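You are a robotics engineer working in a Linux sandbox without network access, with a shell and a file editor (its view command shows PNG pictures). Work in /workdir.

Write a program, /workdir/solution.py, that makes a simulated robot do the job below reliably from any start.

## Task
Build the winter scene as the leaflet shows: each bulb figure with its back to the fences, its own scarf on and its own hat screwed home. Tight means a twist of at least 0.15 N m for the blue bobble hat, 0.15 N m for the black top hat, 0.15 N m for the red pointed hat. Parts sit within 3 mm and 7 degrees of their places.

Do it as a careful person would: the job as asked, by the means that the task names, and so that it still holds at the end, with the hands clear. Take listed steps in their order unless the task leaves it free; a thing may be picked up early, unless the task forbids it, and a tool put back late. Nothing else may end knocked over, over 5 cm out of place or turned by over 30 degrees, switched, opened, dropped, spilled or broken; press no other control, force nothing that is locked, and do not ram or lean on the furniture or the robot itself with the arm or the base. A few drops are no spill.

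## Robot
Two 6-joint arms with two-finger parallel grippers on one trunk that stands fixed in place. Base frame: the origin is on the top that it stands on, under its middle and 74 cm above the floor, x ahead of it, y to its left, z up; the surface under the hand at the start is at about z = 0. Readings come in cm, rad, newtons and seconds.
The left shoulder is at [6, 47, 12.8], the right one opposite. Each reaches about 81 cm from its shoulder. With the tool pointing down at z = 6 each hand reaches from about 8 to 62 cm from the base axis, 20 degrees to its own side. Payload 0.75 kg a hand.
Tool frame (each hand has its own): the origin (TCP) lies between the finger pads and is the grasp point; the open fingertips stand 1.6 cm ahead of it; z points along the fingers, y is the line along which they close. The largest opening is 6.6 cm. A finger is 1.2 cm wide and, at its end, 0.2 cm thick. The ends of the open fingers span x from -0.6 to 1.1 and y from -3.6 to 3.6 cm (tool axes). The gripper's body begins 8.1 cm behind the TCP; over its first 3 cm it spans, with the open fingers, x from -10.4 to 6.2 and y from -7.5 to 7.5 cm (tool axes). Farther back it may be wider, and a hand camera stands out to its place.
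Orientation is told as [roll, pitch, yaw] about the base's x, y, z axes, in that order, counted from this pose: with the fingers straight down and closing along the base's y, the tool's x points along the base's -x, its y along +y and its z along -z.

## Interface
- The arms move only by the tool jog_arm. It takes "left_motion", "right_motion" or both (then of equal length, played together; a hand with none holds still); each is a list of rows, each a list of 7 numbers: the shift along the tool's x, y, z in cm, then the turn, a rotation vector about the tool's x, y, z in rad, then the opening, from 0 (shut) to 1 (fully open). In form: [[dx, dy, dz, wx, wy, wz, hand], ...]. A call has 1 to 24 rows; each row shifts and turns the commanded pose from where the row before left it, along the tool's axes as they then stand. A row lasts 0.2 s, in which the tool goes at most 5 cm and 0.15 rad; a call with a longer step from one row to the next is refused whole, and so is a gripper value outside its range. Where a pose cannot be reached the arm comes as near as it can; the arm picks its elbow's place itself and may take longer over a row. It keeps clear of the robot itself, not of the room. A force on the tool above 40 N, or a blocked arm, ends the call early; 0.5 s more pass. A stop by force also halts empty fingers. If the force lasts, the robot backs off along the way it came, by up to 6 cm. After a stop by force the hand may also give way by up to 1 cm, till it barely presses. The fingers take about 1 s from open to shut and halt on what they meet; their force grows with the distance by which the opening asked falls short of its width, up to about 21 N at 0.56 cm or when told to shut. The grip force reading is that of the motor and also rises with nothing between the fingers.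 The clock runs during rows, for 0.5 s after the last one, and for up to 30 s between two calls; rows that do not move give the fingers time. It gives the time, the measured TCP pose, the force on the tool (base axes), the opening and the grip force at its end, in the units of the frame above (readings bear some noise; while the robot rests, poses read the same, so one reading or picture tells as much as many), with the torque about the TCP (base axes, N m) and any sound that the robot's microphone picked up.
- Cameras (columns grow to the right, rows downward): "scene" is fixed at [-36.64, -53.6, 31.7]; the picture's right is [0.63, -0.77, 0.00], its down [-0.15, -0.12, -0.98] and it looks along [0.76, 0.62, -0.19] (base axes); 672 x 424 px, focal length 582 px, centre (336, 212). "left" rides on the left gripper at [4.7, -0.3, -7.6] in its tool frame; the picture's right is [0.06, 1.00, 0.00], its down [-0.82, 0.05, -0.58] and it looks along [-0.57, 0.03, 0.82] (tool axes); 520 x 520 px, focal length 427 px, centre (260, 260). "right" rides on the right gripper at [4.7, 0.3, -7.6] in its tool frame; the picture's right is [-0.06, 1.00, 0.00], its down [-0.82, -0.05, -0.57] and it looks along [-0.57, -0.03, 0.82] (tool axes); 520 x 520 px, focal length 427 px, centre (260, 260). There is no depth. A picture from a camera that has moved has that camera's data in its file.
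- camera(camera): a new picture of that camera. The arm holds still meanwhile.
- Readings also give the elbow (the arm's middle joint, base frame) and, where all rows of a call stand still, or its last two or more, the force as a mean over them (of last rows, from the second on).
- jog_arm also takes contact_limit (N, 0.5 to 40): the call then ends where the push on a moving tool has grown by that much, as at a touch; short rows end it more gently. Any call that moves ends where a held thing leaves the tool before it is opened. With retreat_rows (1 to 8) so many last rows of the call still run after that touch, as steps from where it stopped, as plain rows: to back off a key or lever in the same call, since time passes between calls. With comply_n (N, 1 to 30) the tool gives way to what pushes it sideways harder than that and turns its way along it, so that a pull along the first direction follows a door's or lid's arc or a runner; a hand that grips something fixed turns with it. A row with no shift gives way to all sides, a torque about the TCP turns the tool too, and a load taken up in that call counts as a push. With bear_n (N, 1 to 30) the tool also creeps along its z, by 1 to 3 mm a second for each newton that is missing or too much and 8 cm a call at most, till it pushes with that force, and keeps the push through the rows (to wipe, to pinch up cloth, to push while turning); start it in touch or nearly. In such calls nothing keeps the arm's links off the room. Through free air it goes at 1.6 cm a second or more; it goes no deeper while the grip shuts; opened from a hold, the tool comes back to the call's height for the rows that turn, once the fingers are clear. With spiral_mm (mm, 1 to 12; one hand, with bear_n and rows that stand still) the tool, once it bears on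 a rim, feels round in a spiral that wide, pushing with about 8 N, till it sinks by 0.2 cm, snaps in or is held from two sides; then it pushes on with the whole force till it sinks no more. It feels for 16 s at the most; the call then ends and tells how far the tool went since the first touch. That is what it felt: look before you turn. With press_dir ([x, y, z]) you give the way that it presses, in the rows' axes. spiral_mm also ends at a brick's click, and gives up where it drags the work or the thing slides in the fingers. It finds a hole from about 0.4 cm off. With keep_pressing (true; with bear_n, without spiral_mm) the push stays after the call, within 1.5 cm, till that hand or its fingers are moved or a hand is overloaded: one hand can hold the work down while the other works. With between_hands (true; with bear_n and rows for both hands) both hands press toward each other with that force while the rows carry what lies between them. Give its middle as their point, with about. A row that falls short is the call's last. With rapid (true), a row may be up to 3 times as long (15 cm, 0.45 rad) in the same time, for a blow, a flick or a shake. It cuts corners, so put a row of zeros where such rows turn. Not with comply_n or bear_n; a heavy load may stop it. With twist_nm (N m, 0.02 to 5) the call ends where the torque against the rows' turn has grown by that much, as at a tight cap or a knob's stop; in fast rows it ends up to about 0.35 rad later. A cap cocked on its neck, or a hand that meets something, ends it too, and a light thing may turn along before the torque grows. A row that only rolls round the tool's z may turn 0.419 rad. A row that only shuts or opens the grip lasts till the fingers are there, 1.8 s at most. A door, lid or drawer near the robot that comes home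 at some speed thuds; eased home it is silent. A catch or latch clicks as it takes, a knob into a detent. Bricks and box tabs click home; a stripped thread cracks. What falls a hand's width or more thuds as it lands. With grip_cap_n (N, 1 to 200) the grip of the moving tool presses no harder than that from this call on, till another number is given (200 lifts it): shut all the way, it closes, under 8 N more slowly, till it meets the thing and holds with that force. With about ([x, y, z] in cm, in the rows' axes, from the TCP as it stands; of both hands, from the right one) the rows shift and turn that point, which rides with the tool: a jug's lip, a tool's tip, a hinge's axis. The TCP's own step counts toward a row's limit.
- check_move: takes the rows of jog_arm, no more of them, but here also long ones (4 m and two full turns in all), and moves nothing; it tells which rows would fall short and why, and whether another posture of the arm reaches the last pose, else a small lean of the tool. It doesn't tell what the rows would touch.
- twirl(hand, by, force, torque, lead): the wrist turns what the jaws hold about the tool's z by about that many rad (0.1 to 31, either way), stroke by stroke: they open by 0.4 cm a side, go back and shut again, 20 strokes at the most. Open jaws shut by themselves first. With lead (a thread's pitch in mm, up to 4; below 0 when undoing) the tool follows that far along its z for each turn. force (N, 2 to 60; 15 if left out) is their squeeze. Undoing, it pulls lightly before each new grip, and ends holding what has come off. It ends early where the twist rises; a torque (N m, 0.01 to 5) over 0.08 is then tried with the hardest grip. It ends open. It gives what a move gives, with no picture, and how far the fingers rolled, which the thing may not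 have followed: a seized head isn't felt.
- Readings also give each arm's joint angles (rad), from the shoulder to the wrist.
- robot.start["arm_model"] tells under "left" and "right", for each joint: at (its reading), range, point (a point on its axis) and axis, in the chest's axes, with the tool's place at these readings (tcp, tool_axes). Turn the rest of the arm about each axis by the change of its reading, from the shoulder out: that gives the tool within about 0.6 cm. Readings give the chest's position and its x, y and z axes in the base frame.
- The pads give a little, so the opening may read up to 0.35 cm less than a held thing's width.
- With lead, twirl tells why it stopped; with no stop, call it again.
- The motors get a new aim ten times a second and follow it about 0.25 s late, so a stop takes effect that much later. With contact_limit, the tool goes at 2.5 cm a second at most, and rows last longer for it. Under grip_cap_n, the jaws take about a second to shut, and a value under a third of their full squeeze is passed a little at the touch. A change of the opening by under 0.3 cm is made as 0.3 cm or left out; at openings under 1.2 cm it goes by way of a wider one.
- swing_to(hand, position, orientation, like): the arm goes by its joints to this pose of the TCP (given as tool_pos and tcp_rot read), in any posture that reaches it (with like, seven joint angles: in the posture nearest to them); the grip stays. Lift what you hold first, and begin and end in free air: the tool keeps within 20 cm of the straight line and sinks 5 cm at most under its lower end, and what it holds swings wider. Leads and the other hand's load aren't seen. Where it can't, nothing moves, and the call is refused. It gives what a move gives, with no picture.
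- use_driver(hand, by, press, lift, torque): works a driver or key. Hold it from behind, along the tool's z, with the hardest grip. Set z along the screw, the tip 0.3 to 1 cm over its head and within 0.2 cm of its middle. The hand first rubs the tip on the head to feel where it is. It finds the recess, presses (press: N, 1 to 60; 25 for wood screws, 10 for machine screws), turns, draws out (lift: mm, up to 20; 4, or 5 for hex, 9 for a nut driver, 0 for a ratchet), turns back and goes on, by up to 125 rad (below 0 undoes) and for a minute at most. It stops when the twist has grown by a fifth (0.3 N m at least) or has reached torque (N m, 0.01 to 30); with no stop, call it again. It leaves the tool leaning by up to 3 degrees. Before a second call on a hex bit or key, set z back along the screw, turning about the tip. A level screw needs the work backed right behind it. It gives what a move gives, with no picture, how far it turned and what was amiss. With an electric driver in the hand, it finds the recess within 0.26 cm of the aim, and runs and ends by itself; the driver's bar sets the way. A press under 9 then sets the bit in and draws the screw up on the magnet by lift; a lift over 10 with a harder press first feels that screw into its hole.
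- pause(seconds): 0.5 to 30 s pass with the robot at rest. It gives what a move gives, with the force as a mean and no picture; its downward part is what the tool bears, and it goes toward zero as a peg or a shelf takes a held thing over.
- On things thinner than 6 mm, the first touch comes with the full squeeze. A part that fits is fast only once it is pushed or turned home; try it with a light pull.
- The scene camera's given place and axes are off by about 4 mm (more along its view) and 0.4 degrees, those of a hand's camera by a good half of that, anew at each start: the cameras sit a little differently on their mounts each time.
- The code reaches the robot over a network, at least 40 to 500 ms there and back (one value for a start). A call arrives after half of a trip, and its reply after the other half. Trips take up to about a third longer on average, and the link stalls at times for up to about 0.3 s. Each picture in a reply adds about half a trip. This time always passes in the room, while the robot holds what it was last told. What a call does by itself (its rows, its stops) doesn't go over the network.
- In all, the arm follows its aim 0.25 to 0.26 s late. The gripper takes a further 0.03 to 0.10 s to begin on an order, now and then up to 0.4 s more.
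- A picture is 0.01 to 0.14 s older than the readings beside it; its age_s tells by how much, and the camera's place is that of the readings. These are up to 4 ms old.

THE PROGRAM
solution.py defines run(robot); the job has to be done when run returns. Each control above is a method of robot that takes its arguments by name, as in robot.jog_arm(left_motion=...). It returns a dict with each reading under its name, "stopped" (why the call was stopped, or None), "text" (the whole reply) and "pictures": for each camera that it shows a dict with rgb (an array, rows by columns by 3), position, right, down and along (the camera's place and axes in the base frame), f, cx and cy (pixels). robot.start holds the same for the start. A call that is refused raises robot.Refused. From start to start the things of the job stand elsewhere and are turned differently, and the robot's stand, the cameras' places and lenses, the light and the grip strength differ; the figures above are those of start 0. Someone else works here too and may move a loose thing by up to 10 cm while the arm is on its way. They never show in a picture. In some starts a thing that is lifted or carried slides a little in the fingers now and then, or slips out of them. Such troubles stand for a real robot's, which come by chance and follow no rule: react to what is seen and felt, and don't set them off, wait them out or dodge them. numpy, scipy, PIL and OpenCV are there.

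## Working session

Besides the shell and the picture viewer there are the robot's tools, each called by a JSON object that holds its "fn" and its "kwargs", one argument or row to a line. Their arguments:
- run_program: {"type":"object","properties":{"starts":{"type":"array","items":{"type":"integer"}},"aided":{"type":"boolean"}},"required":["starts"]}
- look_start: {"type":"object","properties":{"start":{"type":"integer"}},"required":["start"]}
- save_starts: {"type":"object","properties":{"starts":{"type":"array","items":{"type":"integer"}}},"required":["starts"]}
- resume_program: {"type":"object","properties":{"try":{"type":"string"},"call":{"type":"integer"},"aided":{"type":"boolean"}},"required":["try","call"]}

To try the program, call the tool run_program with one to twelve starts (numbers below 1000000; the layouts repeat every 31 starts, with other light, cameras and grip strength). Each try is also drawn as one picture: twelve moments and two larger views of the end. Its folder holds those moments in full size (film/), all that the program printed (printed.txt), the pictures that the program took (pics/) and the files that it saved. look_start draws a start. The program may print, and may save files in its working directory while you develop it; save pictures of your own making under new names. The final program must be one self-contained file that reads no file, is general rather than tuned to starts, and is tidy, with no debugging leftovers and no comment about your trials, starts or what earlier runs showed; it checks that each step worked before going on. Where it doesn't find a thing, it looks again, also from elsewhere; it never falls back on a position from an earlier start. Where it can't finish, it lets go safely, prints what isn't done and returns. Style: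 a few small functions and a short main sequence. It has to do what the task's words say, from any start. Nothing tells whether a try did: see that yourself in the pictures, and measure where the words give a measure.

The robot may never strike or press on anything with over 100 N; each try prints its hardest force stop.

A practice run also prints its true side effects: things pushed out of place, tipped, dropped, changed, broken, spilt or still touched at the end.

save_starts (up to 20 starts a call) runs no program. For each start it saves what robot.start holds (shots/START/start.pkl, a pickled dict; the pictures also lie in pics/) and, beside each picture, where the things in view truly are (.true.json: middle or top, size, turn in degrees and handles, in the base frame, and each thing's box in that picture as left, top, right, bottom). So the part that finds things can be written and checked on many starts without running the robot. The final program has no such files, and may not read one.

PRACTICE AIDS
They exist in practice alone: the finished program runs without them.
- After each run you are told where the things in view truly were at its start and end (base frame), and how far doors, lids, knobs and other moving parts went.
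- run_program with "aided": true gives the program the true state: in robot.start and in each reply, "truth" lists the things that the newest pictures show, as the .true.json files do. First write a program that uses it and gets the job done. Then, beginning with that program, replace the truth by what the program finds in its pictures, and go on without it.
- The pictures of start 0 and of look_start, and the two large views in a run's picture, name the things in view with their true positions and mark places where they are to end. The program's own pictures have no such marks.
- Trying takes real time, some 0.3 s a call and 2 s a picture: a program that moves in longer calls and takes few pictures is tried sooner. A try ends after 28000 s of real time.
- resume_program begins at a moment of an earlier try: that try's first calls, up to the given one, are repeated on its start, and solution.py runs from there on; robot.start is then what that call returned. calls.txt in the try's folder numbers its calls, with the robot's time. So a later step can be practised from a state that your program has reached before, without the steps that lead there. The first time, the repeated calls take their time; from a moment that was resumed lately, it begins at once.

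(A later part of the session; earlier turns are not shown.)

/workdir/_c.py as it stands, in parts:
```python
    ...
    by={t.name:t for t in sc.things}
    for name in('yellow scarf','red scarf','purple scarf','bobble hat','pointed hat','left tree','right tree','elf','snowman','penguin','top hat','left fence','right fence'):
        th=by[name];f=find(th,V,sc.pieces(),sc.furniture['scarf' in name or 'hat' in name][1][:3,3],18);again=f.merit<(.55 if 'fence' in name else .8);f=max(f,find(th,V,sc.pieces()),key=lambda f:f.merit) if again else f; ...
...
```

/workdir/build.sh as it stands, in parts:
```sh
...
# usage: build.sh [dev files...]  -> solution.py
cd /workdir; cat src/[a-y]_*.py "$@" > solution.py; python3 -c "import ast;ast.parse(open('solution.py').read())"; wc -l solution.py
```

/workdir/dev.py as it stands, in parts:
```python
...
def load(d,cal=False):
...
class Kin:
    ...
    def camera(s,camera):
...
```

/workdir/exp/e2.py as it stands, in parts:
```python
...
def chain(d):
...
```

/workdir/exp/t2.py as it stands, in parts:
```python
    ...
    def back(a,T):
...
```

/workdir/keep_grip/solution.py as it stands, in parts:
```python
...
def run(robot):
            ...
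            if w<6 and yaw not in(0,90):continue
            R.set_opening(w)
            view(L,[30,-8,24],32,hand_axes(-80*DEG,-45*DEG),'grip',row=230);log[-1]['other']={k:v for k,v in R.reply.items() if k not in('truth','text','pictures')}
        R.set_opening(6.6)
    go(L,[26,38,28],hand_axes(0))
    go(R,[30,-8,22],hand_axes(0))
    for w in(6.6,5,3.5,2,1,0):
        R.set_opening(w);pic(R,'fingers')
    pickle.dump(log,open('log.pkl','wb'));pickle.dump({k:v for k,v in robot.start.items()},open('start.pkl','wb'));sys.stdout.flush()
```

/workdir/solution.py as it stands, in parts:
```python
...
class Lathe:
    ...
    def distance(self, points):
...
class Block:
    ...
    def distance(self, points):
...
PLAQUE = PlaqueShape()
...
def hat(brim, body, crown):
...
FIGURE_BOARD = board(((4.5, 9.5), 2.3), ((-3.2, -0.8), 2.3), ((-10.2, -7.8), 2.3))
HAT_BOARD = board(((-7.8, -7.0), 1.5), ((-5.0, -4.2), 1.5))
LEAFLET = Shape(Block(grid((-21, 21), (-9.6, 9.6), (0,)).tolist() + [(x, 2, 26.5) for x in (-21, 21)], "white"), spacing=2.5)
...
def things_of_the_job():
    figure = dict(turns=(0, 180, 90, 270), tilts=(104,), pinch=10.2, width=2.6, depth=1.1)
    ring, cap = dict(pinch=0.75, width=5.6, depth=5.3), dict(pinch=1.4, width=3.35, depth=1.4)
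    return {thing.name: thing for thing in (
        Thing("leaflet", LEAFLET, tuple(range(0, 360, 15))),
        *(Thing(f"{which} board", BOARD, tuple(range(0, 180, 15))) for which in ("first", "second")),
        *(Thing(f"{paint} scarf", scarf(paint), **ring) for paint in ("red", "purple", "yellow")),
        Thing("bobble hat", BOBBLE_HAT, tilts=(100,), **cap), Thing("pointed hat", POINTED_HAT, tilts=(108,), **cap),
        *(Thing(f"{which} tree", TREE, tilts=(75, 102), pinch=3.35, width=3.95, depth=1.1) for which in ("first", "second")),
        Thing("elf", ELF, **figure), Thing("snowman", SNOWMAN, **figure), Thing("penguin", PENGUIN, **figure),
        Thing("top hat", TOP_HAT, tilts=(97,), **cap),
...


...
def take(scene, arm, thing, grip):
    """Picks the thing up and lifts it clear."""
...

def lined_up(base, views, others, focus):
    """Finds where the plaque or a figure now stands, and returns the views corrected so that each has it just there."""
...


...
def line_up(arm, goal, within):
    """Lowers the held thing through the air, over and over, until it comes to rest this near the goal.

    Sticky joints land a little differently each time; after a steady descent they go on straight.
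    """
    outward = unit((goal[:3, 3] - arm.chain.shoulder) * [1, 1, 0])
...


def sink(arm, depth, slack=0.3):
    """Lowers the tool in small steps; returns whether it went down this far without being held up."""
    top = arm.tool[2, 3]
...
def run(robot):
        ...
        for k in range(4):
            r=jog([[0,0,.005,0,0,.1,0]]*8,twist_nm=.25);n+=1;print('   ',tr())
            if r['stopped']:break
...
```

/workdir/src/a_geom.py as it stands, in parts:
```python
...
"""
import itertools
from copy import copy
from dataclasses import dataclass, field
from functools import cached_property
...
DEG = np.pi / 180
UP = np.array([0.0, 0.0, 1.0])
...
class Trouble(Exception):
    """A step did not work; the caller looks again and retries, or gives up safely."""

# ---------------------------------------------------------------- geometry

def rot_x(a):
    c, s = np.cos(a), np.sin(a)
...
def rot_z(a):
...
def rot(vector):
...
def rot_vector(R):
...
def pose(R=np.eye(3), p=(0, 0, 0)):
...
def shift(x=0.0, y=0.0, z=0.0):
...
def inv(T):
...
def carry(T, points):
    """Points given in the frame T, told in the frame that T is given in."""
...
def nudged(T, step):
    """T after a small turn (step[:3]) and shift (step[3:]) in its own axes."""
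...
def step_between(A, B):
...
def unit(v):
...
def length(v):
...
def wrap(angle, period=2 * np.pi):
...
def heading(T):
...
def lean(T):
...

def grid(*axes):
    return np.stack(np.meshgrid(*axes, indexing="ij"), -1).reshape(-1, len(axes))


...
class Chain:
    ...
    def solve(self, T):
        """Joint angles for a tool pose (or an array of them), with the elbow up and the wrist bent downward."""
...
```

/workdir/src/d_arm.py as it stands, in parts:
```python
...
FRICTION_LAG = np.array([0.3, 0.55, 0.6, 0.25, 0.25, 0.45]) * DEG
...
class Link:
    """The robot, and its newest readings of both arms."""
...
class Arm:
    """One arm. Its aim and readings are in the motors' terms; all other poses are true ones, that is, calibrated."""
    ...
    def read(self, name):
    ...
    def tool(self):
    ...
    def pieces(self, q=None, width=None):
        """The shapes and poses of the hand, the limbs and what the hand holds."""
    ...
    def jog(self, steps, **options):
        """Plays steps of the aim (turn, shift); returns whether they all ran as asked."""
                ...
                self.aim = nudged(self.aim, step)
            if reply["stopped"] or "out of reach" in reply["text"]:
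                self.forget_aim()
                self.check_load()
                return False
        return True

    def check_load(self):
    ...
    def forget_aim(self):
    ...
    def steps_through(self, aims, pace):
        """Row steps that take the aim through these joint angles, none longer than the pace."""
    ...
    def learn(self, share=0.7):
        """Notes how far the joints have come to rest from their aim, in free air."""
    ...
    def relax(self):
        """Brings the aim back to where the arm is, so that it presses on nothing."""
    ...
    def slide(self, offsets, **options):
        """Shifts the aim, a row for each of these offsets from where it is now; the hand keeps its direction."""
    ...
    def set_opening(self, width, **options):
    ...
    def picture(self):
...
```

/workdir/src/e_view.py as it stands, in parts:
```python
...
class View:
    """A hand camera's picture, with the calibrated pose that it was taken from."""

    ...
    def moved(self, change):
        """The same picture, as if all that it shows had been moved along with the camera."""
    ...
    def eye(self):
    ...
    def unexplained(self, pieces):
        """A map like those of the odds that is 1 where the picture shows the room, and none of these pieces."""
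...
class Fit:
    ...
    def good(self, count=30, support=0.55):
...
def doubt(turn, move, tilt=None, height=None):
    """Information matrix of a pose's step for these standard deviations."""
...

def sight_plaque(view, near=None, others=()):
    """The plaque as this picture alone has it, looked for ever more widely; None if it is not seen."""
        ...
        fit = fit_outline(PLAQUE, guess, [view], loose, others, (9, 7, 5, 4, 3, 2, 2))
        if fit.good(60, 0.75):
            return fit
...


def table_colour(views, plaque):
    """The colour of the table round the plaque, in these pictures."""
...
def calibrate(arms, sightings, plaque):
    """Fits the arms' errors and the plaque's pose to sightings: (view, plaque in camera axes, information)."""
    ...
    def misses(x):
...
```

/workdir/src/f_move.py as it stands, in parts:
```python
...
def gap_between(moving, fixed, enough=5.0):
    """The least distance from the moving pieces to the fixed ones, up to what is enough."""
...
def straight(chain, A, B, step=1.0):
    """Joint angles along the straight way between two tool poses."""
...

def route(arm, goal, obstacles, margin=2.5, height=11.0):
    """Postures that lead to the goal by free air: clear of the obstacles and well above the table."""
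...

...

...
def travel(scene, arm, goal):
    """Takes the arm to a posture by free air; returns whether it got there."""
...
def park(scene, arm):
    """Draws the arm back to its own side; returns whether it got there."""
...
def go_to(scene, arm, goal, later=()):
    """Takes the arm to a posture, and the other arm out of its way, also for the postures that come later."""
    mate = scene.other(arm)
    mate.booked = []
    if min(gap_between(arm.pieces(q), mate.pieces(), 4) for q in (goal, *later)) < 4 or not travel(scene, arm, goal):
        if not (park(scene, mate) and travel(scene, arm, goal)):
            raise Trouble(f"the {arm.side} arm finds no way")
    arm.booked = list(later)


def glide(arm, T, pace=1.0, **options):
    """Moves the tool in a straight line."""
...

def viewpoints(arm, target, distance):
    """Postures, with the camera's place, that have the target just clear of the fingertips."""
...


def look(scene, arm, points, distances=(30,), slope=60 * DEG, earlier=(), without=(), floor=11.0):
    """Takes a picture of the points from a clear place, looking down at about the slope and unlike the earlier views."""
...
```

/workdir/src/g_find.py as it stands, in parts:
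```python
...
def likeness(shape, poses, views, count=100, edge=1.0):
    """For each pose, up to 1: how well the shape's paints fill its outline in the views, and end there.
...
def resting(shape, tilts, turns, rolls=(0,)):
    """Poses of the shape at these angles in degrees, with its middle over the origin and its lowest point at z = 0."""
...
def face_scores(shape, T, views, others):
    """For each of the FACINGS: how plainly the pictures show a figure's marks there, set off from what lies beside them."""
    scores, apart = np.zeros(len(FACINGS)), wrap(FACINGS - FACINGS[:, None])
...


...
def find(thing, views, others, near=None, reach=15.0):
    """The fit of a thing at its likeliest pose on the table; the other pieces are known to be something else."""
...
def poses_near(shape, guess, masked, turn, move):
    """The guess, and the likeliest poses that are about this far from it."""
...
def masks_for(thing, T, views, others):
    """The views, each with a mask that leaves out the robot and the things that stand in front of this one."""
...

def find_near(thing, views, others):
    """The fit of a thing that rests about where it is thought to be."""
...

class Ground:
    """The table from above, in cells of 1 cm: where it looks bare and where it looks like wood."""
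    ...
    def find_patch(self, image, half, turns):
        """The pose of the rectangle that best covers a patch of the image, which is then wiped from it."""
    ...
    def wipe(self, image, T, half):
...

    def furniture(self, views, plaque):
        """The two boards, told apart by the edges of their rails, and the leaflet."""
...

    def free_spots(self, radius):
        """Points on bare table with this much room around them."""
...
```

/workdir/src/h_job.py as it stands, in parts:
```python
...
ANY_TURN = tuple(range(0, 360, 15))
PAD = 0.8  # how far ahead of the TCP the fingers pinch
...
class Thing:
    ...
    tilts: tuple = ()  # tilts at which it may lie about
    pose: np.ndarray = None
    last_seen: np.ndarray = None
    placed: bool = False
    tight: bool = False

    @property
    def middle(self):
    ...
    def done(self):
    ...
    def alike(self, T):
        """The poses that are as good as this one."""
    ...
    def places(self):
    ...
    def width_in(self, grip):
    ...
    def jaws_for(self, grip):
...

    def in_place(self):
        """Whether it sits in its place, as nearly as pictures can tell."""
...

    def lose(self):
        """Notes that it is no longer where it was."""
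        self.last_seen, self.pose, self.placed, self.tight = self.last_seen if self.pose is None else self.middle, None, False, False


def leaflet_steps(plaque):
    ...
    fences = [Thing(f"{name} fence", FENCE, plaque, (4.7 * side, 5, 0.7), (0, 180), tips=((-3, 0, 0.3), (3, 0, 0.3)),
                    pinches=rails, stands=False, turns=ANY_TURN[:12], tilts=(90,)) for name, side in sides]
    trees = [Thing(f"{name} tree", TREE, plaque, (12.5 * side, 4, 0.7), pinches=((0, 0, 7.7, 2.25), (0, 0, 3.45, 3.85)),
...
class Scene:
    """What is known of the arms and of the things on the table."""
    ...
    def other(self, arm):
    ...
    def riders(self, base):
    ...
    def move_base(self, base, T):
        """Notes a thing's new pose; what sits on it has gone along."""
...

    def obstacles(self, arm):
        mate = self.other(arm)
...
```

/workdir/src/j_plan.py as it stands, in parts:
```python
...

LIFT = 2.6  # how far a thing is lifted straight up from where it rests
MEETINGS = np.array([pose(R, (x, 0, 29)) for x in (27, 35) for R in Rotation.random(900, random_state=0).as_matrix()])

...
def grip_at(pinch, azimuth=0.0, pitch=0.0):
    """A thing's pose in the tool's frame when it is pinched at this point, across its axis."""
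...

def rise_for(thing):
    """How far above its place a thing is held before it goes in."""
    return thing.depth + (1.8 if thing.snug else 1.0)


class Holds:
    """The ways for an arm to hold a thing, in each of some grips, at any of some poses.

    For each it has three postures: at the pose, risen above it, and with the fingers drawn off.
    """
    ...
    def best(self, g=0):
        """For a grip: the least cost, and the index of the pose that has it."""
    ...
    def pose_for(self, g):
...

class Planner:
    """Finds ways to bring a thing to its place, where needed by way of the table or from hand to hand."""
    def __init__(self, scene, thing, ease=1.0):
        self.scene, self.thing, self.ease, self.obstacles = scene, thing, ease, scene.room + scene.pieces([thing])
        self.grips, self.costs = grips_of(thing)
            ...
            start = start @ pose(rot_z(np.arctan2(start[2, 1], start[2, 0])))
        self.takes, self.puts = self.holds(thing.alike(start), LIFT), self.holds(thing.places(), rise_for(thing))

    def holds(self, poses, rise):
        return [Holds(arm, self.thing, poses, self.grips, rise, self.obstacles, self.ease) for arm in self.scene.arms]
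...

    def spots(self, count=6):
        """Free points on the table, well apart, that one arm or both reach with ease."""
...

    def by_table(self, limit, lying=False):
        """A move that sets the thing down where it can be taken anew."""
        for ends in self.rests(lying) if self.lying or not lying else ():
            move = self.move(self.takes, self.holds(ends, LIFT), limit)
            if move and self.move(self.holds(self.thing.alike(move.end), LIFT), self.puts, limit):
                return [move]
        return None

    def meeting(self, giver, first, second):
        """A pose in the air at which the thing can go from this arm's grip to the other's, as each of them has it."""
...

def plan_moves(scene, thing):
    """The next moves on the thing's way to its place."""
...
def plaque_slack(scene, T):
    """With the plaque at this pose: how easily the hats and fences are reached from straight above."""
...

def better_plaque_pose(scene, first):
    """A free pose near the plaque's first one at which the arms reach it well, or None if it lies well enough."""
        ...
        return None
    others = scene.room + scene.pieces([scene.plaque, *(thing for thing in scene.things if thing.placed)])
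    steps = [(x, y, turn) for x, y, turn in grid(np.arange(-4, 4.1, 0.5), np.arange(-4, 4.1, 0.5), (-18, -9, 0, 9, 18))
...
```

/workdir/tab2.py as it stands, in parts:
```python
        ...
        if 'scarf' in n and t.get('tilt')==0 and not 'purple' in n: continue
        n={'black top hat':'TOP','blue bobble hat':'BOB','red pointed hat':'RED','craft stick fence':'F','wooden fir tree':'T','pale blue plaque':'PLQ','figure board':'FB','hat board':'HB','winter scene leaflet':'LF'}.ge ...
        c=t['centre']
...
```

```bash
cd /workdir; python3 - <<'E'
import re
def sub(f,a,b,n=1):
    s=open(f).read();assert a in s,(f,a);open(f,'w').write(s.replace(a,b,n))
sub('src/d_arm.py','''            if reply["stopped"] or "out of reach" in reply["text"]:
                self.forget_aim()
                self.check_load()
                return False
        return True
''','''            cut_short = reply["stopped"] or "out of reach" in reply["text"]
            if cut_short:
                self.forget_aim()
            self.check_load()
            if cut_short:
                return False
        return True
''')
sub('src/f_move.py','''    mate.booked = []
    if min(gap_between(arm.pieces(q), mate.pieces(), 4) for q in (goal, *later)) < 4 or not travel(scene, arm, goal):
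        if not (park(scene, mate) and travel(scene, arm, goal)):
''','''    mate.booked = []
    in_the_way = not mate.load and min(gap_between(arm.pieces(q), mate.pieces(), 4) for q in (goal, *later)) < 4
    if in_the_way or not travel(scene, arm, goal):
        if mate.load or not (park(scene, mate) and travel(scene, arm, goal)):
''')
sub('src/f_move.py','margin=2.5, height=11.0','margin=2.5, height=13.0')
sub('src/f_move.py','without=(), floor=11.0','without=(), floor=13.0')
sub('src/f_move.py','''def viewpoints(''','''def ease_to(arm, T, legs=(0.4, 0.7, 1)):
    """Glides to a pose in legs that take up what the joints lag; returns False where something is in the way."""
    start = arm.tool
    for share in legs:
        goal = nudged(start, share * step_between(start, T))
        glide(arm, goal, 0.7, still=1)
        if length(step_between(arm.tool, goal)[3:]) > 1.1:
            return False
        arm.learn()
    return True


def viewpoints(''')
s=open('src/g_find.py').read();a=s.index('    def furniture(self');b=s.index('    def free_spots')
s=s[:a]+'''    def furniture(self, views, plaque, scarves):
        """The figure board, the hat board, on whose rails the scarves lie, and the leaflet."""
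        def fits(shape, T):
            near = sorted(views, key=lambda view: length(view.eye + 30 * view.pose[:3, 2] - T[:3, 3]))[:8]
            return [fit_outline(shape, T @ pose(rot_z(k * np.pi / 2)), near, doubt(0.05, 1, 0.001, 0.02), (), (9, 6, 4, 2))
                    for k in range(4)]

        wood, covered = np.maximum(self.wood, 0) - np.maximum(self.bare, 0), np.maximum(0.1 - self.bare, 0)
        hats, figures = sorted((self.find_patch(wood, (12, 13), range(0, 180, 2)) for _ in range(2)),
                               key=lambda T: length(T[:3, 3] - scarves))
        figures = max(fits(FIGURE_BOARD, figures), key=lambda fit: fit.support).pose
        hats = max(fits(HAT_BOARD, hats), key=lambda fit: fit.support - length(carry(fit.pose, (0, -6, 2)) - scarves) / 50).pose
        boards = [(FIGURE_BOARD, figures), (HAT_BOARD, hats)]
        for shape, T in boards + [(PLAQUE, plaque)]:
            self.wipe(covered, T, shape.half[:2] + 1)
        return boards + [(LEAFLET, self.find_patch(covered.clip(0, 0.2), LEAFLET.half[:2], range(60, 121, 3)))]

'''+s[b:];open('src/g_find.py','w').write(s)
sub('src/e_view.py','if fit.good(60, 0.75):','if fit.good(35 if others else 60, 0.75):')
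sub('src/h_job.py','''    pose: np.ndarray = None
    last_seen: np.ndarray = None
    placed: bool = False
    tight: bool = False
''','''    sure: float = 0.75  # the merit of a fit that leaves no doubt
    pose: np.ndarray = None
    last_seen: np.ndarray = None
    face_seen: bool = False
    placed: bool = False
    tight: bool = False
    tries: int = 0
    troubles: int = 0
''')
sub('src/h_job.py','''        self.last_seen, self.pose, self.placed, self.tight = self.last_seen if self.pose is None else self.middle, None, False, False
''','''        self.last_seen = self.last_seen if self.pose is None else self.middle
        self.pose, self.placed, self.face_seen = None, False, False

    def adopt(self, fit):
        """Takes the fit's pose if it is likely enough; returns whether it is."""
        if fit.merit < 0.75 * self.sure:
            return False
        self.pose, self.face_seen = fit.pose, self.face_seen or fit.face_seen
        return True
''')
sub('src/h_job.py','turns=ANY_TURN[:12], tilts=(90,))','turns=ANY_TURN[:12], tilts=(90,), sure=0.55)')
sub('src/j_plan.py','''def rise_for(thing):
    """How far above its place a thing is held before it goes in."""
    return thing.depth + (1.8 if thing.snug else 1.0)
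''','''def rise_for(thing):
    """How far above its place a thing is held before it goes in."""
    return thing.depth + (1.8 if thing.snug else 1.0)


def lift_for(thing):
    """How far a thing is lifted straight up from where it rests: from a figure, till it is clear of it."""
    return max(2.6, rise_for(thing) if thing.pose[2, 3] > 5 else 0)
''')
sub('src/j_plan.py','LIFT = 2.6  # how far a thing is lifted straight up from where it rests\n','')
sub('src/j_plan.py','self.holds(thing.alike(start), LIFT)','self.holds(thing.alike(start), lift_for(thing))')
sub('src/j_plan.py','def holds(self, poses, rise):','def holds(self, poses, rise=2.6):')
sub('src/j_plan.py','self.holds(ends, LIFT)','self.holds(ends)')
sub('src/j_plan.py','self.holds(self.thing.alike(move.end), LIFT)','self.holds(self.thing.alike(move.end))')
s=open('src/j_plan.py').read();a=s.index('    def spots(self');b=s.index('    def meeting(')
s=s[:a]+'''    def by_table(self, limit, lying=False):
        """A move that sets the thing down where it can be taken anew."""
        for ends in rests(self.scene, self.thing, lying) if (self.lying if lying else self.thing.stands) else ():
            move = self.move(self.takes, self.holds(ends), limit)
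            if move and self.move(self.holds(self.thing.alike(move.end)), self.puts, limit):
                return [move]
        return None

'''+s[b:]
s=s.replace('''class Planner:''','''def postures_for(arm, thing, T, grip, rise=0.0):
    """The arm's postures that hold the thing at a pose, risen above it, and with the fingers drawn off."""
    return Holds(arm, thing, [T], [grip], rise, []).postures[0, 0]


def rests(scene, thing, lying, count=12):
    """Ways to set the thing down on bare table within easy reach of one arm or both, each a list of poses."""
    radius = 1 + (thing.shape.radius if lying else length(thing.shape.half[:2]))
    free = scene.ground.free_spots(radius)
    free = free[np.min([shape.distance(carry(inv(T), free + UP)) for shape, T in scene.around(thing)], 0) > radius]
    far = np.array([np.abs(length((free - arm.chain.shoulder)[:, :2]) - 42) for arm in scene.arms])
    costs = np.array([far.min(0) + 0.15 * length(free - thing.middle), far.max(0)]) + np.maximum(18 - free[:, 0], 0)
    for k in range(count if len(free) else 0):
        spot = free[costs[k % 2].argmin()]
        costs += 100 * (length(free - spot) < 6)
        for way in range(0, 360, 60) if lying else ():
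            yield [shift(*spot) @ T for T in resting(thing.shape, thing.tilts[-1:], (way,), (90, 270))]
        if not lying:
            yield [pose(rot_z(turn * DEG), spot) for turn in ANY_TURN]


class Planner:''').replace('ease, scene.room + scene.pieces([thing])','ease, scene.around(thing)')
s=s.replace('others = scene.room + scene.pieces([scene.plaque, *(thing for thing in scene.things if thing.placed)])','others = scene.around(scene.plaque)')
open('src/j_plan.py','w').write(s)
sub('src/h_job.py','''    def obstacles(self, arm):''','''    def around(self, thing):
        """What a hand has to keep clear of while it handles the thing."""
        return self.room + self.pieces([thing])

    def obstacles(self, arm):''')
E
cat > src/k_see.py <<'E'


# ---------------------------------------------------------------- looking about

PLAQUE_GUESSES = ((32, 5, 0), (28, -10, 0), (28, 20, 0))
TABLE_POINTS = ((26, -12), (26, -32), (46, -32), (46, -12), (44, 6), (24, 6), (26, 26), (26, 46), (48, 46), (48, 26))


def calibrate_arms(scene):
    """Finds the plaque and, from its looks from many sides, the errors of both arms. Returns the views."""
    plaque, sightings, views = scene.plaque, [], []
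    for k in range(48):
        wanting = [arm for arm in scene.arms if sum(view.arm is arm for view, *_ in sightings) < 8]
        if not wanting:
            break
        arm, own = wanting[0], [view for view in views if view.arm is wanting[0]]
        if not views or views[-1].arm is not arm:
            park(scene, scene.other(arm))
        target, distances = (PLAQUE_GUESSES[k % 3], (38,)) if plaque.pose is None else (plaque.pose[:3, 3], (32, 38))
        view = look(scene, arm, target, distances, (65, 50, 75)[k % 3] * DEG, own, [plaque])
        views += [view] if view else []
        fit = view and sight_plaque(view, plaque.pose)
        if fit:
            sightings.append((view, inv(view.pose) @ fit.pose, fit.information))
            plaque.pose, misses = calibrate(scene.arms, sightings, fit.pose)
            if misses.max() > 15:  # the plaque has been moved meanwhile
                sightings = sightings[-1:]
                plaque.pose, _ = calibrate(scene.arms, sightings, fit.pose)
    else:
        raise Trouble("the plaque is not found")
    for view in views:
        view.place()
    for arm in scene.arms:
        arm.table_colour = table_colour([view for view, *_ in sightings if view.arm is arm], plaque.pose)
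    return views


def look_at(scene, points, distances, slope, earlier=(), without=(), floor=13.0):
    """A list with a picture of the points by the nearest empty hand that gets one; the other makes way if need be."""
    for arm in sorted(scene.arms, key=lambda arm: length(arm.chain.shoulder - np.atleast_2d(points)[0])):
        mate = scene.other(arm)
        for make_way in () if arm.load else (False,) if mate.load else (False, True):
            if make_way:
                park(scene, mate)
            view = look(scene, arm, points, distances, slope * DEG, earlier, without, floor)
            if view:
                return [view]
    return []


def look_over(scene, spots):
    """Two pictures of each of these spots on the table."""
    views = []
    for x, y in spots:
        first = look_at(scene, (x, y, 3), (34, 40), 70, (), scene.things)
        views += first + look_at(scene, (x, y, 3), (34, 40), 50, first, scene.things)
    return views


def find_in(scene, thing, views, near):
    """Finds the thing in the views, first near a point and then anywhere; returns whether it is found."""
    fit = find(thing, views, scene.pieces(), near, 18)
    if fit.merit < thing.sure + 0.05:
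        fit = max(fit, find(thing, views, scene.pieces()), key=lambda fit: fit.merit)
    return thing.adopt(fit)


def survey(scene):
    """Looks over the whole table and finds what is on it, the most striking things first."""
    views = calibrate_arms(scene) + look_over(scene, TABLE_POINTS)
    views += [view for y in (-8, 18) for view in look_at(scene, (58, y, 8), (46,), 35)]
    (penguin, snowman, elf), scarves, (bobble_hat, top_hat, pointed_hat), fences, trees = scene.steps
    scene.ground, scene.furniture = Ground(views), []
    found = [thing.middle for thing in scarves if thing.adopt(find(thing, views, scene.pieces()))]
    scene.furniture = scene.ground.furniture(views, scene.plaque.pose, np.median(found or [(30, -20, 0)], 0))
    for thing in (bobble_hat, pointed_hat, *trees, elf, snowman, penguin, top_hat, *fences):
        _, board_pose = scene.furniture[0 if thing.snug else 1]
        find_in(scene, thing, views, board_pose[:3, 3])


def follow_plaque(scene):
    """Looks whether the plaque has been moved, and notes where it then lies."""
    plaque, views = scene.plaque, []
    for _ in range(5):
        new = look_at(scene, carry(plaque.pose, PLAQUE.rim[::12] + 0.2 * UP), (38, 45), 65, views, [plaque])
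        fit = new and sight_plaque(new[0], plaque.pose, scene.pieces([plaque]))
        if fit:
            flat = pose(rot_z(heading(fit.pose)), fit.pose[:3, 3] * [1, 1, 0])
            flat = fit_outline(PLAQUE, flat, new, doubt(0.05, 1, 0.0005, 0.01), scene.pieces([plaque])).pose
            if length(carry(flat, PLAQUE.rim) - carry(plaque.pose, PLAQUE.rim)).max() > 0.5:
                scene.move_base(plaque, flat)
            return
        views += new
    raise Trouble("the plaque is not seen")


def inspect(scene, thing):
    """Looks closely at a thing, at a figure till its face shows; returns whether it is about where it was thought to be."""
    views, others, there = [], scene.pieces([thing]), False
    for count in range(1, 7):
        points = carry(thing.pose, thing.shape.points[::len(thing.shape.points) // 10])
        views += look_at(scene, points, (24, 30, 37), 45, views, [thing, thing.base, *scene.riders(thing)])
        if count > 1 and views:
            fit = find_near(thing, views, others)
            if fit.merit < thing.sure + 0.2 and thing.middle[2] < 7:
                fit = max(fit, find(thing, views, others, thing.middle, 3.5), key=lambda fit: fit.merit)
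            there = thing.adopt(fit)
            faceless = thing.shape.marks and lean(thing.pose) < 45 * DEG and not thing.face_seen
            if (fit.merit > thing.sure or count > 2) and not (there and faceless):
                break
    return there


def locate(scene, thing):
    """Makes sure where a thing is; one that is gone is sought near where it was, then all over the table."""
    if thing.pose is not None and inspect(scene, thing):
        return
    thing.lose()
    near = thing.last_seen
    if near is not None:
        views = look_over(scene, near[:2] + grid((-5, 5), (-5, 5)))
        if thing.adopt(find(thing, views, scene.pieces(), near, 16)) and inspect(scene, thing):
            return
    thing.pose = None
    if not (thing.adopt(find(thing, look_over(scene, TABLE_POINTS), scene.pieces())) and inspect(scene, thing)):
        thing.pose = None
        raise Trouble(f"the {thing.name} is not found")


def last_look(scene, arm, thing):
    """Corrects the thing's pose by what the hand sees that is about to take it."""
    views, others = [scene.picture(arm)], scene.pieces([thing])
    fit = fit_outline(thing.shape, thing.pose, views, doubt(0.01, 0.1), others, (12, 9, 7, 5, 3))
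    fit.likeness = likeness(thing.shape, fit.pose[None], masks_for(thing, fit.pose, views, others))[0]
    if fit.likeness < 0.05 and fit.support < 0.4:
        raise Trouble(f"the {thing.name} is no longer where it was")
    if length(carry(fit.pose, thing.shape.middle) - thing.middle) < 0.6:
        thing.pose = fit.pose
    return fit


def lined_up(scene, base, views, others, focus):
    """Finds where the plaque or a figure now stands, and returns the views corrected so that each has it just there."""
    upright = doubt(0.02, 0.3, 0.0005, 0.01) if base is scene.plaque else doubt(0.01, 0.15, 0.004, 0.02)
    fit = fit_outline(base.shape, base.pose, views, upright, others, (9, 7, 5, 3, 3))
    if not fit.good(30, 0.3):
        raise Trouble(f"the {base.name} is no longer where it was")
    scene.move_base(base, fit.pose)
    fits = [fit_outline(base.shape, base.pose, [view], doubt(0.25 * DEG, 0.1), others, (5, 3, 2, 2), focus=focus) for view in views]
    return [view.moved(base.pose @ inv(fit.pose)) for view, fit in zip(views, fits)]


def fit_load(arm, views, others, turn, move):
    """The fit of what the arm holds, which may have slid by about this much; it is truest at the tips."""
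    shape, guess = arm.load.shape, arm.tool @ arm.grip
    masked = [(view, view.unexplained(view.robot[1:3])) for view in views]
    fit = max((fit_outline(shape, guess, views, doubt(2 * turn, 2 * move), others, (9, 7, 5, 4, 3, 2), start)
               for start in poses_near(shape, guess, masked, turn, move)), key=lambda fit: fit.count)
    fit.pose = fit_outline(shape, fit.pose, views, doubt(0.15, 0.3, 0.004), others, (4, 3, 2, 2),
                           focus=carry(fit.pose, arm.load.tips)).pose
    return fit


def sight_load(scene, arm, base=None):
    """Measures how the held thing lies in the fingers, as seen against the base that it is to go into or onto."""
    thing, T, views = arm.load, arm.tool @ arm.grip, []
    points = np.r_[carry(T, thing.shape.points[::len(thing.shape.points) // 12]), [T[:3, 3] - UP] * 6]
    for turn, move in ((0.1, 0.4), (0.3, 1.0)):
        for _ in range(2):
            views += look_at(scene, points, (19, 24, 30, 38), 28, views, [thing, base], 7.5)
        arm.check_load()
        seen = views + [scene.picture(arm)]
        if base:
            seen = lined_up(scene, base, seen, scene.pieces([scene.plaque, base]) + [(thing.shape, T)], carry(T, thing.tips) - UP)
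        seen = [view.moved(arm.tool @ inv(view.tools[arm])) for view in seen]
        fit = fit_load(arm, seen, scene.pieces([scene.plaque]), turn, move)
        if fit.good(50, 0.38):
            arm.grip = inv(arm.tool) @ fit.pose
            return
    raise Trouble(f"the {thing.name} is not seen well in the fingers")


def review(scene):
    """Looks over what has been placed; what is in doubt no longer counts as placed."""
    follow_plaque(scene)
    views = []
    for x in (-8, 8, -8, 8):
        views += look_at(scene, carry(scene.plaque.pose, (x, 0, 7)), (32, 38), 45, views, scene.things)
    for thing in scene.things:
        if thing.placed:
            fit = find_near(thing, views, scene.pieces([thing]))
            thing.placed = fit.merit > thing.sure and thing.in_place(fit.pose)
E
cat > src/l_hands.py <<'E'


# ---------------------------------------------------------------- taking and placing

def draw_off(arm, thing, grip):
    """Opens the fingers and draws them off the thing."""
    arm.set_opening(thing.jaws_for(grip))
    glide(arm, arm.chain.tool(postures_for(arm, thing, arm.tool @ grip, grip)[2]), 0.8)


def let_go(arm):
    """Leaves the held thing where it is."""
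    arm.relax()
    thing, arm.load = arm.load, None
    thing.pose = arm.tool @ arm.grip
    draw_off(arm, thing, arm.grip)


def grasp(scene, arm, thing, start, grip, rise=0.0):
    """Shuts the fingers on a thing whose pose counts as start, and returns the grip that they then have."""
    turn = inv(thing.pose) @ start
    *later, off = postures_for(arm, thing, start, grip, rise)
    arm.set_opening(thing.jaws_for(grip))
    go_to(scene, arm, off, later)
    if thing is not scene.plaque:
        last_look(scene, arm, thing)
    T = thing.pose @ turn @ inv(grip)
    if ease_to(arm, T):
        miss = step_between(arm.tool, T)
        arm.set_opening(0)
        if abs(arm.width - thing.width_in(grip)) < 0.45:
            return nudged(np.eye(4), miss * [0, 1, 0, 1, 0, 1]) @ grip
    draw_off(arm, thing, grip)
    raise Trouble(f"the fingers have missed the {thing.name}")


def pick_up(scene, thing, move):
    arm, lift = move.arm, lift_for(thing)
    arm.grip, arm.load = grasp(scene, arm, thing, move.start, move.grip, lift), thing
    glide(arm, shift(z=lift) @ arm.tool, 0.6)


def hand_over(scene, give, take):
    """Passes the held thing from one hand to the other."""
    giver, taker, thing = give.arm, take.arm, give.arm.load
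    go_to(scene, giver, giver.chain.solve(give.end @ inv(give.grip)))
    sight_load(scene, giver)
    ease_to(giver, give.end @ inv(giver.grip), (1, 1))
    thing.pose = giver.tool @ giver.grip
    grip = grasp(scene, taker, thing, thing.pose @ inv(give.end) @ take.start, take.grip)
    let_go(giver)
    taker.grip, taker.load = grip, thing
    park(scene, giver)
    taker.check_load()


def height_over(arm, place):
    return (arm.tool @ arm.grip)[2, 3] - place[2, 3]


def line_up(arm, goal, within):
    """Lowers the held thing through the air, over and over, until it comes to rest this near the goal.

    Sticky joints land a little differently each time; after a steady descent they go on straight.
    """
    outward = unit((goal[:3, 3] - arm.chain.shoulder) * [1, 1, 0])
    sideways, stick = np.cross(UP, outward), FRICTION_LAG[0] * length(goal[:3, 3] - arm.chain.shoulder)
    for attempt in range(14):
        here = arm.tool @ arm.grip
        miss, turn = goal[:3, 3] - here[:3, 3], rot_vector(goal[:3, :3] @ here[:3, :3].T)
        askew = length(turn * [1, 1, 1.6]) > 0.9 * DEG + within / 10
        if attempt and length(miss * [1, 1, 0.35]) < within * (1 + attempt / 12) and not askew:
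            return
        if askew:
            turned = pose(rot(turn) @ arm.aim[:3, :3], arm.aim[:3, 3] + np.cross(turn, arm.tool[:3, 3] - here[:3, 3]) + UP)
            arm.jog(arm.steps_through([arm.motors.solve(turned)], 1))
        swing = not attempt or askew or abs(miss @ sideways) > 0.6 * within
        miss = miss * (1 if attempt < 2 else 0.7) - (0 if swing else (miss @ sideways) * sideways) - askew * UP
        rows = zip((1.2, 1.5, 1.5, 1.5, 1.25, 1, 0.75, 0.5, 0.25, 0), (0, -2, -2, -0.5, 1, 1, 0, 0, 0, 0))
        if not arm.slide([miss + up * UP + swing * side * stick * sideways for up, side in rows]):
            raise Trouble(f"the {arm.side} arm does not bring the {arm.load.name} over its place")


def sink(arm, depth, slack):
    """Lowers the tool in small steps; returns whether it went down this far without being held up."""
    top = arm.tool[2, 3]
    for asked in itertools.count(0.2, 0.2):
        arm.slide([-0.1 * UP, -0.2 * UP])
        gone = top - arm.tool[2, 3]
        if gone > depth or asked - gone > slack:
            return gone > depth


def press_home(arm, place):
    """Lowers the held thing to the place and presses it lightly; returns whether it has got there."""
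    for beyond in (0.3, 0.5):
        way = max(height_over(arm, place), 0) + beyond
        arm.slide([-UP * depth for depth in np.linspace(0, way, 2 + int(way / 0.3))[1:]])
        if height_over(arm, place) < 0.25:
            return True
    return False


def enter(arm, place, attempt):
    """Takes the held thing from over its place into the mouth of it; returns whether it has gone in."""
    thing = arm.load
    if not (thing.snug or thing.thread):
        return ease_to(arm, place @ shift(z=thing.depth + 0.3) @ inv(arm.grip), (1,)) and \
            ease_to(arm, place @ shift(z=1.5) @ inv(arm.grip))
    aside = 0.05 * (attempt > 1) * rot_z(2.4 * attempt)[:, 0]
    line_up(arm, place @ shift(*aside[:2], thing.depth + 0.3), 0.045 if thing.snug else 0.08)
    return sink(arm, height_over(arm, place) - thing.depth + 0.3, 0.45)


def put_in(scene, arm, place):
    """Puts the held thing into its place; where it is held up, it is raised and measured again."""
    thing, rise = arm.load, rise_for(arm.load)
    spot = inv(thing.base.pose) @ place
    follow_plaque(scene)
    at, over, off = postures_for(arm, thing, thing.base.pose @ spot, arm.grip, rise)
    go_to(scene, arm, over, (at, off))
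    for attempt in range(8):
        ease_to(arm, thing.base.pose @ spot @ shift(z=thing.depth + 0.6 * (rise - thing.depth)) @ inv(arm.grip), (1,))
        sight_load(scene, arm, thing.base)
        place = thing.base.pose @ spot
        if enter(arm, place, attempt) and press_home(arm, place):
            let_go(arm)
            thing.pose, thing.face_seen = place, False
            return
        way = rise - height_over(arm, place) + 0.5
        arm.slide([UP * height for height in np.linspace(0, way, 5)[1:]])
    raise Trouble(f"the {thing.name} does not go into its place")


def set_down(scene, arm, rest):
    """Sets the held thing down on the table."""
    at, over, off = postures_for(arm, arm.load, rest, arm.grip, 2.6)
    go_to(scene, arm, over, (at, off))
    with suppress(Unseen):
        sight_load(scene, arm)
    ease_to(arm, shift(z=0.4) @ rest @ inv(arm.grip), (0.5, 1))
    press_home(arm, rest)
    let_go(arm)


def put_away(scene, arm):
    """Sets down what the arm holds wherever there is room for it."""
    thing = arm.load
    thing.pose = arm.tool @ arm.grip
    for lying in (False, True) if thing.stands else (True, False):
        for ends in rests(scene, thing, lying):
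            holds = Holds(arm, thing, ends, [arm.grip], 2.6, scene.around(thing), 0.2)
            if holds.best()[0] < np.inf:
                return set_down(scene, arm, holds.pose_for(0))
    sink(arm, 30, 0.8)
    let_go(arm)


def shift_plaque(scene):
    """Where the arms reach the plaque badly, slides it a little, pinched at the front of its middle pocket."""
    plaque, first = scene.plaque, scene.plaque.pose
    grips = [grip_at(plaque.pinches[0], turn, pitch) for turn, pitch in grid((0, 180), (0, -20, 20)) * DEG]
    for _ in range(3):
        goal = better_plaque_pose(scene, first)
        if goal is None:
            return
        holds = [[Holds(arm, plaque, [T], grips, 0, scene.around(plaque)) for T in (plaque.pose, goal)] for arm in scene.arms]
        cost, arm, grip = min(((here.best(g)[0] + there.best(g)[0], here.arm, grip) for here, there in holds
                               for g, grip in enumerate(grips)), key=lambda option: option[0])
        if cost == np.inf:
            return
        with suppress(Trouble):
            grip = grasp(scene, arm, plaque, plaque.pose, grip)
            for _ in range(2):
                glide(arm, goal @ inv(grip), 0.4, still=1)
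                arm.learn()
            arm.forget_aim()
            arm.jog([np.zeros(6)])
            plaque.pose = flattened(arm.tool @ grip)
            draw_off(arm, plaque, grip)
        follow_plaque(scene)


# ---------------------------------------------------------------- screwing

STROKE, PITCH, TWIST = 1.92, 0.36, 0.25  # rad, cm a turn, N m


def screwing_hold(scene, hat):
    """The arm and the grip with which the hat is best turned from straight above, through a whole stroke."""
    options, start = [], pose(p=hat.pose[:3, 3])
    for arm in scene.arms:
        outward = np.arctan2(*(hat.middle - arm.chain.shoulder)[1::-1])
        grips = [grip_at((0, 0, 1.75), outward + share * STROKE) for share in (0.5, 0.25, 0, -0.25, -0.5)]
        holds = Holds(arm, hat, [start], grips, -hat.thread, scene.around(hat), 0)
        options.append((max(holds.best(g)[0] for g in range(len(grips))), arm, start, grips[0]))
    cost, *hold = min(options, key=lambda option: option[0])
    if cost == np.inf:
        raise Trouble(f"no hand reaches the {hat.name} from above")
    return hold


def turn_hat(arm, hat, grip, most):
    """Turns the hat that the fingers hold, stroke by stroke, till it holds fast twice or has turned the most.

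    Returns how far it has turned; that is negative, as the most is, in unscrewing.
    """
    turned, stops, way = 0.0, 0, np.sign(most)
    while True:
        before = arm.tool
        ran = arm.jog([np.array([0, 0, 1, 0, 0, PITCH / (2 * np.pi)]) * way * STROKE / 24] * 24, twist_nm=TWIST if way > 0 else 2 * TWIST)
        stroke = step_between(before, arm.tool)[2]
        stops = 0 if ran else stops + 1 if abs(stroke) < 0.5 else 1
        turned += stroke
        arm.set_opening(hat.jaws_for(grip))
        if stops > 1 or abs(turned) > abs(most):
            return turned
        arm.jog([np.array([0, 0, -stroke / 5, 0, 0, 0])] * 5)
        height = np.clip(-turned * PITCH / (2 * np.pi), -hat.thread, hat.thread)
        ease_to(arm, shift(z=height) @ pose(p=hat.pose[:3, 3]) @ inv(grip), (1,))
        arm.set_opening(0)
        if abs(arm.width - hat.width_in(grip)) > 0.9:
            draw_off(arm, hat, grip)
            raise Trouble(f"the fingers have lost the {hat.name}")


def screw_home(scene, hat):
    """Screws the hat on till it is tight."""
    arm, start, grip = screwing_hold(scene, hat)
    grasp(scene, arm, hat, start, grip)
    most = 28
    turned = turn_hat(arm, hat, grip, most)
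    draw_off(arm, hat, grip)
    hat.pose, hat.placed, hat.tight = shift(z=-hat.thread) @ hat.pose, False, turned < most
E
cat > src/z_main.py <<'E'


# ---------------------------------------------------------------- main sequence

def advance(scene, thing):
    """Brings a thing one move nearer to being done."""
    locate(scene, thing)
    if thing.in_place(thing.pose):
        thing.settle()
        if not thing.done:
            screw_home(scene, thing)
        return
    moves = plan_moves(scene, thing)
    pick_up(scene, thing, moves[0])
    if len(moves) > 1:
        hand_over(scene, *moves)
    (put_in if moves[-1].last else set_down)(scene, moves[-1].arm, moves[-1].end)


def free_hands(scene):
    """Sets down what the hands hold and draws both arms back."""
    for arm in scene.arms:
        with suppress(Trouble):
            if arm.load:
                put_away(scene, arm)
    for arm in scene.arms:
        with suppress(Trouble):
            park(scene, arm)


def build(scene):
    """Works through the leaflet's steps in their order, and looks the work over at the end and after any trouble."""
    reviews = 0
    while True:
        undone = next(filter(None, ([thing for thing in step if not thing.done] for step in scene.steps)), None)
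        if not undone:
            if reviews:
                return
            review(scene)
            reviews += 1
            continue
        thing = min(undone, key=lambda thing: thing.troubles)
        if thing.tries > 12:
            return
        thing.tries += 1
        try:
            advance(scene, thing)
        except Trouble as trouble:
            print(f"Trying again: {trouble}.")
            thing.troubles += 1
            free_hands(scene)


def run(robot):
    scene = Scene(robot)
    try:
        survey(scene)
        shift_plaque(scene)
        build(scene)
    except (Trouble, robot.Refused) as trouble:
        print(f"Stopped: {trouble}.")
    free_hands(scene)
    undone = [thing.name for thing in scene.things if not thing.done]
    print("Not done: " + ", ".join(undone) + "." if undone else "The winter scene is built.")
E
python3 - <<'E'
def sub(f,a,b,n=1):
    s=open(f).read();assert a in s,(f,a);open(f,'w').write(s.replace(a,b,n))
import os;os.chdir('/workdir')
sub('src/a_geom.py','import itertools\n','import itertools\nfrom contextlib import suppress\n')
sub('src/a_geom.py','''

# ---------------------------------------------------------------- geometry''','''

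class Unseen(Trouble):
    """The pictures do not show a held thing well."""


# ---------------------------------------------------------------- geometry''')
sub('src/a_geom.py','''def grid(''','''def flattened(T):
    """The pose as it would be, standing upright on the table."""
    return pose(rot_z(heading(T)), T[:3, 3] * [1, 1, 0])


def grid(''')
sub('src/k_see.py','raise Trouble(f"the {thing.name} is not seen well','raise Unseen(f"the {thing.name} is not seen well')
sub('src/k_see.py','''            flat = pose(rot_z(heading(fit.pose)), fit.pose[:3, 3] * [1, 1, 0])
            flat = fit_outline(PLAQUE, flat, new,''','''            flat = fit_outline(PLAQUE, flattened(fit.pose), new,''')
s=open('src/h_job.py').read();a=s.index('    def in_place(');b=s.index('    def lose(')
s=s[:a]+'''    def nearest_place(self, T):
        return min(self.places(), key=lambda place: abs(heading(inv(place) @ T)))

    def in_place(self, T):
        """Whether it sits in its place when it has this pose, as nearly as pictures can tell."""
        if not self.base.placed:
            return False
        off = inv(self.nearest_place(T)) @ T
        aside, above = length(carry(off, self.shape.middle)[:2]), off[2, 3]
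        return bool(aside < 0.5 and -0.45 - self.thread < above < 0.45 and lean(off) < 6 * DEG and abs(heading(off)) < 30 * DEG)

    def settle(self):
        """Notes that it sits in its place, which then tells its pose better than pictures do."""
        self.pose, self.placed = self.nearest_place(self.pose) @ shift(z=-self.thread * self.tight), True

'''+s[b:];open('src/h_job.py','w').write(s)
E
cat > exp/log.py <<'E'


import pickle,sys,os,time,traceback,functools
LOG=[];ST=dict(sc=None,depth=0,truth={},G=np.eye(4),tag='',t0=time.time())
KEY={'purple scarf':'purple','bobble hat':'bobble','pointed hat':'pointed'}
def key_of(th):return KEY.get(th.name,th.name.replace('left ','').replace('right ',''))
def P(*a):print('%5.0f'%ST['sc'].link.reply['time_s'],' '*ST['depth'],*a)
def strip(r):return {k:v for k,v in r.items() if k not in('truth','text','pictures')}
def rel(A,B):
    d=inv(A)@B;return 'd%s t%.1f y%.1f'%((d[:3,3]).round(2),lean(d)/DEG,heading(d)/DEG)
def note_truth(T):
    for t in T or []:
        if 'yaw' not in t:continue
        L=ST['truth'].setdefault(t['name'],[]);two='tree' in t['name'] or 'fence' in t['name']
        old=min(L,key=lambda o:length(np.array(o['centre'])-t['centre']),default=None)
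        if old is not None and two and len(L)<2 and length(np.array(old['centre'])-t['centre'])>.5:old=None
        if old is not None:
            d=length(np.array(old['centre'])-t['centre']);cur=ST.get('cur')
            if (d>.35 or abs(old['tilt']-t['tilt'])>6) and not(cur and key_of(cur) in t['name']):P('!!MOVED',t['name'],old['centre'],old['yaw'],old['tilt'],'->',t['centre'],t['yaw'],t['tilt'])
            L.remove(old)
        L.append(t)
def truth(th,T):
    ts=[t for t in ST.get('now') or [] if key_of(th) in t['name']]
    if not ts or T is None:return 'T?'
    m=carry(T,th.shape.middle);t=min(ts,key=lambda t:length(carry(ST['G'],t['centre'])-m))
    s='Terr%s tilt %.0f/%d'%((m-carry(ST['G'],t['centre'])).round(2),lean(T)/DEG,t['tilt'])
    if len(th.turns)>1 and t['tilt']<20:s+=' yaw%.0f'%wrap((heading(T)-heading(ST['G']))/DEG-t['yaw'],360 if th.shape.marks else 180)
    return s
def _picture(s,a,_pic=Scene.picture):
    r=s.link.robot.camera(camera=a.side);a.picture=lambda:View(a,r['pictures'][a.side]);v=_pic(s,a)
    rec=dict(tag=ST['tag'],side=a.side,pic={k:x for k,x in r['pictures'][a.side].items() if k!='rgb'},png=cv2.imencode('.png',v.rgb)[1],truth=r.get('truth'),read=strip(s.link.reply),t=r.get('time_s'),
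        things={t.name:(t.pose,t.placed) for t in(s.plaque,*s.things)},loads={b.side:(b.load.name,b.grip) for b in s.arms if b.load})
    v.n=ST['n']=ST.get('n',-1)+1
    with open('log.pkl','ab') as f:pickle.dump(rec,f)
    if r.get('truth'):ST['now']=r['truth']
    note_truth(r.get('truth'));return v
Scene.picture=_picture
def _call(s,control,_c=Link.call,**k):
    r=_c(s,control,**k);extra=[l for l in r['text'].split('\n') if any(w in l.lower() for w in('sound','heard','thud','click','crack','reach'))and 'joints allow' not in l]
    if (r['stopped'] and 'torque grew' not in r['stopped']) or extra:P('!!',control,[a for a in k if 'motion' in a],r['stopped'],extra)
    return r
Link.call=_call
def wrapf(name,after=None,before=None,nest=False):
    f=globals()[name]
    @functools.wraps(f)
    def g(*a,**k):
        m=before(*a,**k) if before else None
        ST['depth']+=nest;old=ST['tag'];ST['tag']=name if nest else old
        try:r=f(*a,**k)
        finally:ST['depth']-=nest;ST['tag']=old
        if after:after(r,m,*a,**k)
        return r
    globals()[name]=g
def fs(f):return 'm%.2f(l%.2f s%.2f n%d)%s'%(f.merit,f.likeness,f.support,f.count,' face' if f.face_seen else '')
def vs(V):return [v.n for v in V] if len(V)<9 else len(V)
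def a_cal(r,m,sc):
    t=ST['truth'].get('pale blue plaque')
    if t:ST['G']=sc.plaque.pose@inv(pose(rot_z(t[0]['yaw']*DEG),[*t[0]['centre'][:2],0]))
    P('cal',len(r),'miss %.1f'%ST['miss'],sc.plaque.pose[:2,3],round(heading(sc.plaque.pose)/DEG,1),'G',ST['G'][:2,3])
def a_survey(r,m,sc):
    c={a.side:a.errors for a in sc.arms};c.update({a.side+'_col':a.table_colour for a in sc.arms});c['plaque']=sc.plaque.pose;c['furniture']=[T for _,T in sc.furniture];c['G']=ST['G'];c['room']=sc.ground.room
    c['things']={t.name:(t.pose,t.face_seen) for t in sc.things};pickle.dump(c,open('cal.pkl','wb'))
def alltruth():ST['now']=[t for L in ST['truth'].values() for t in L]
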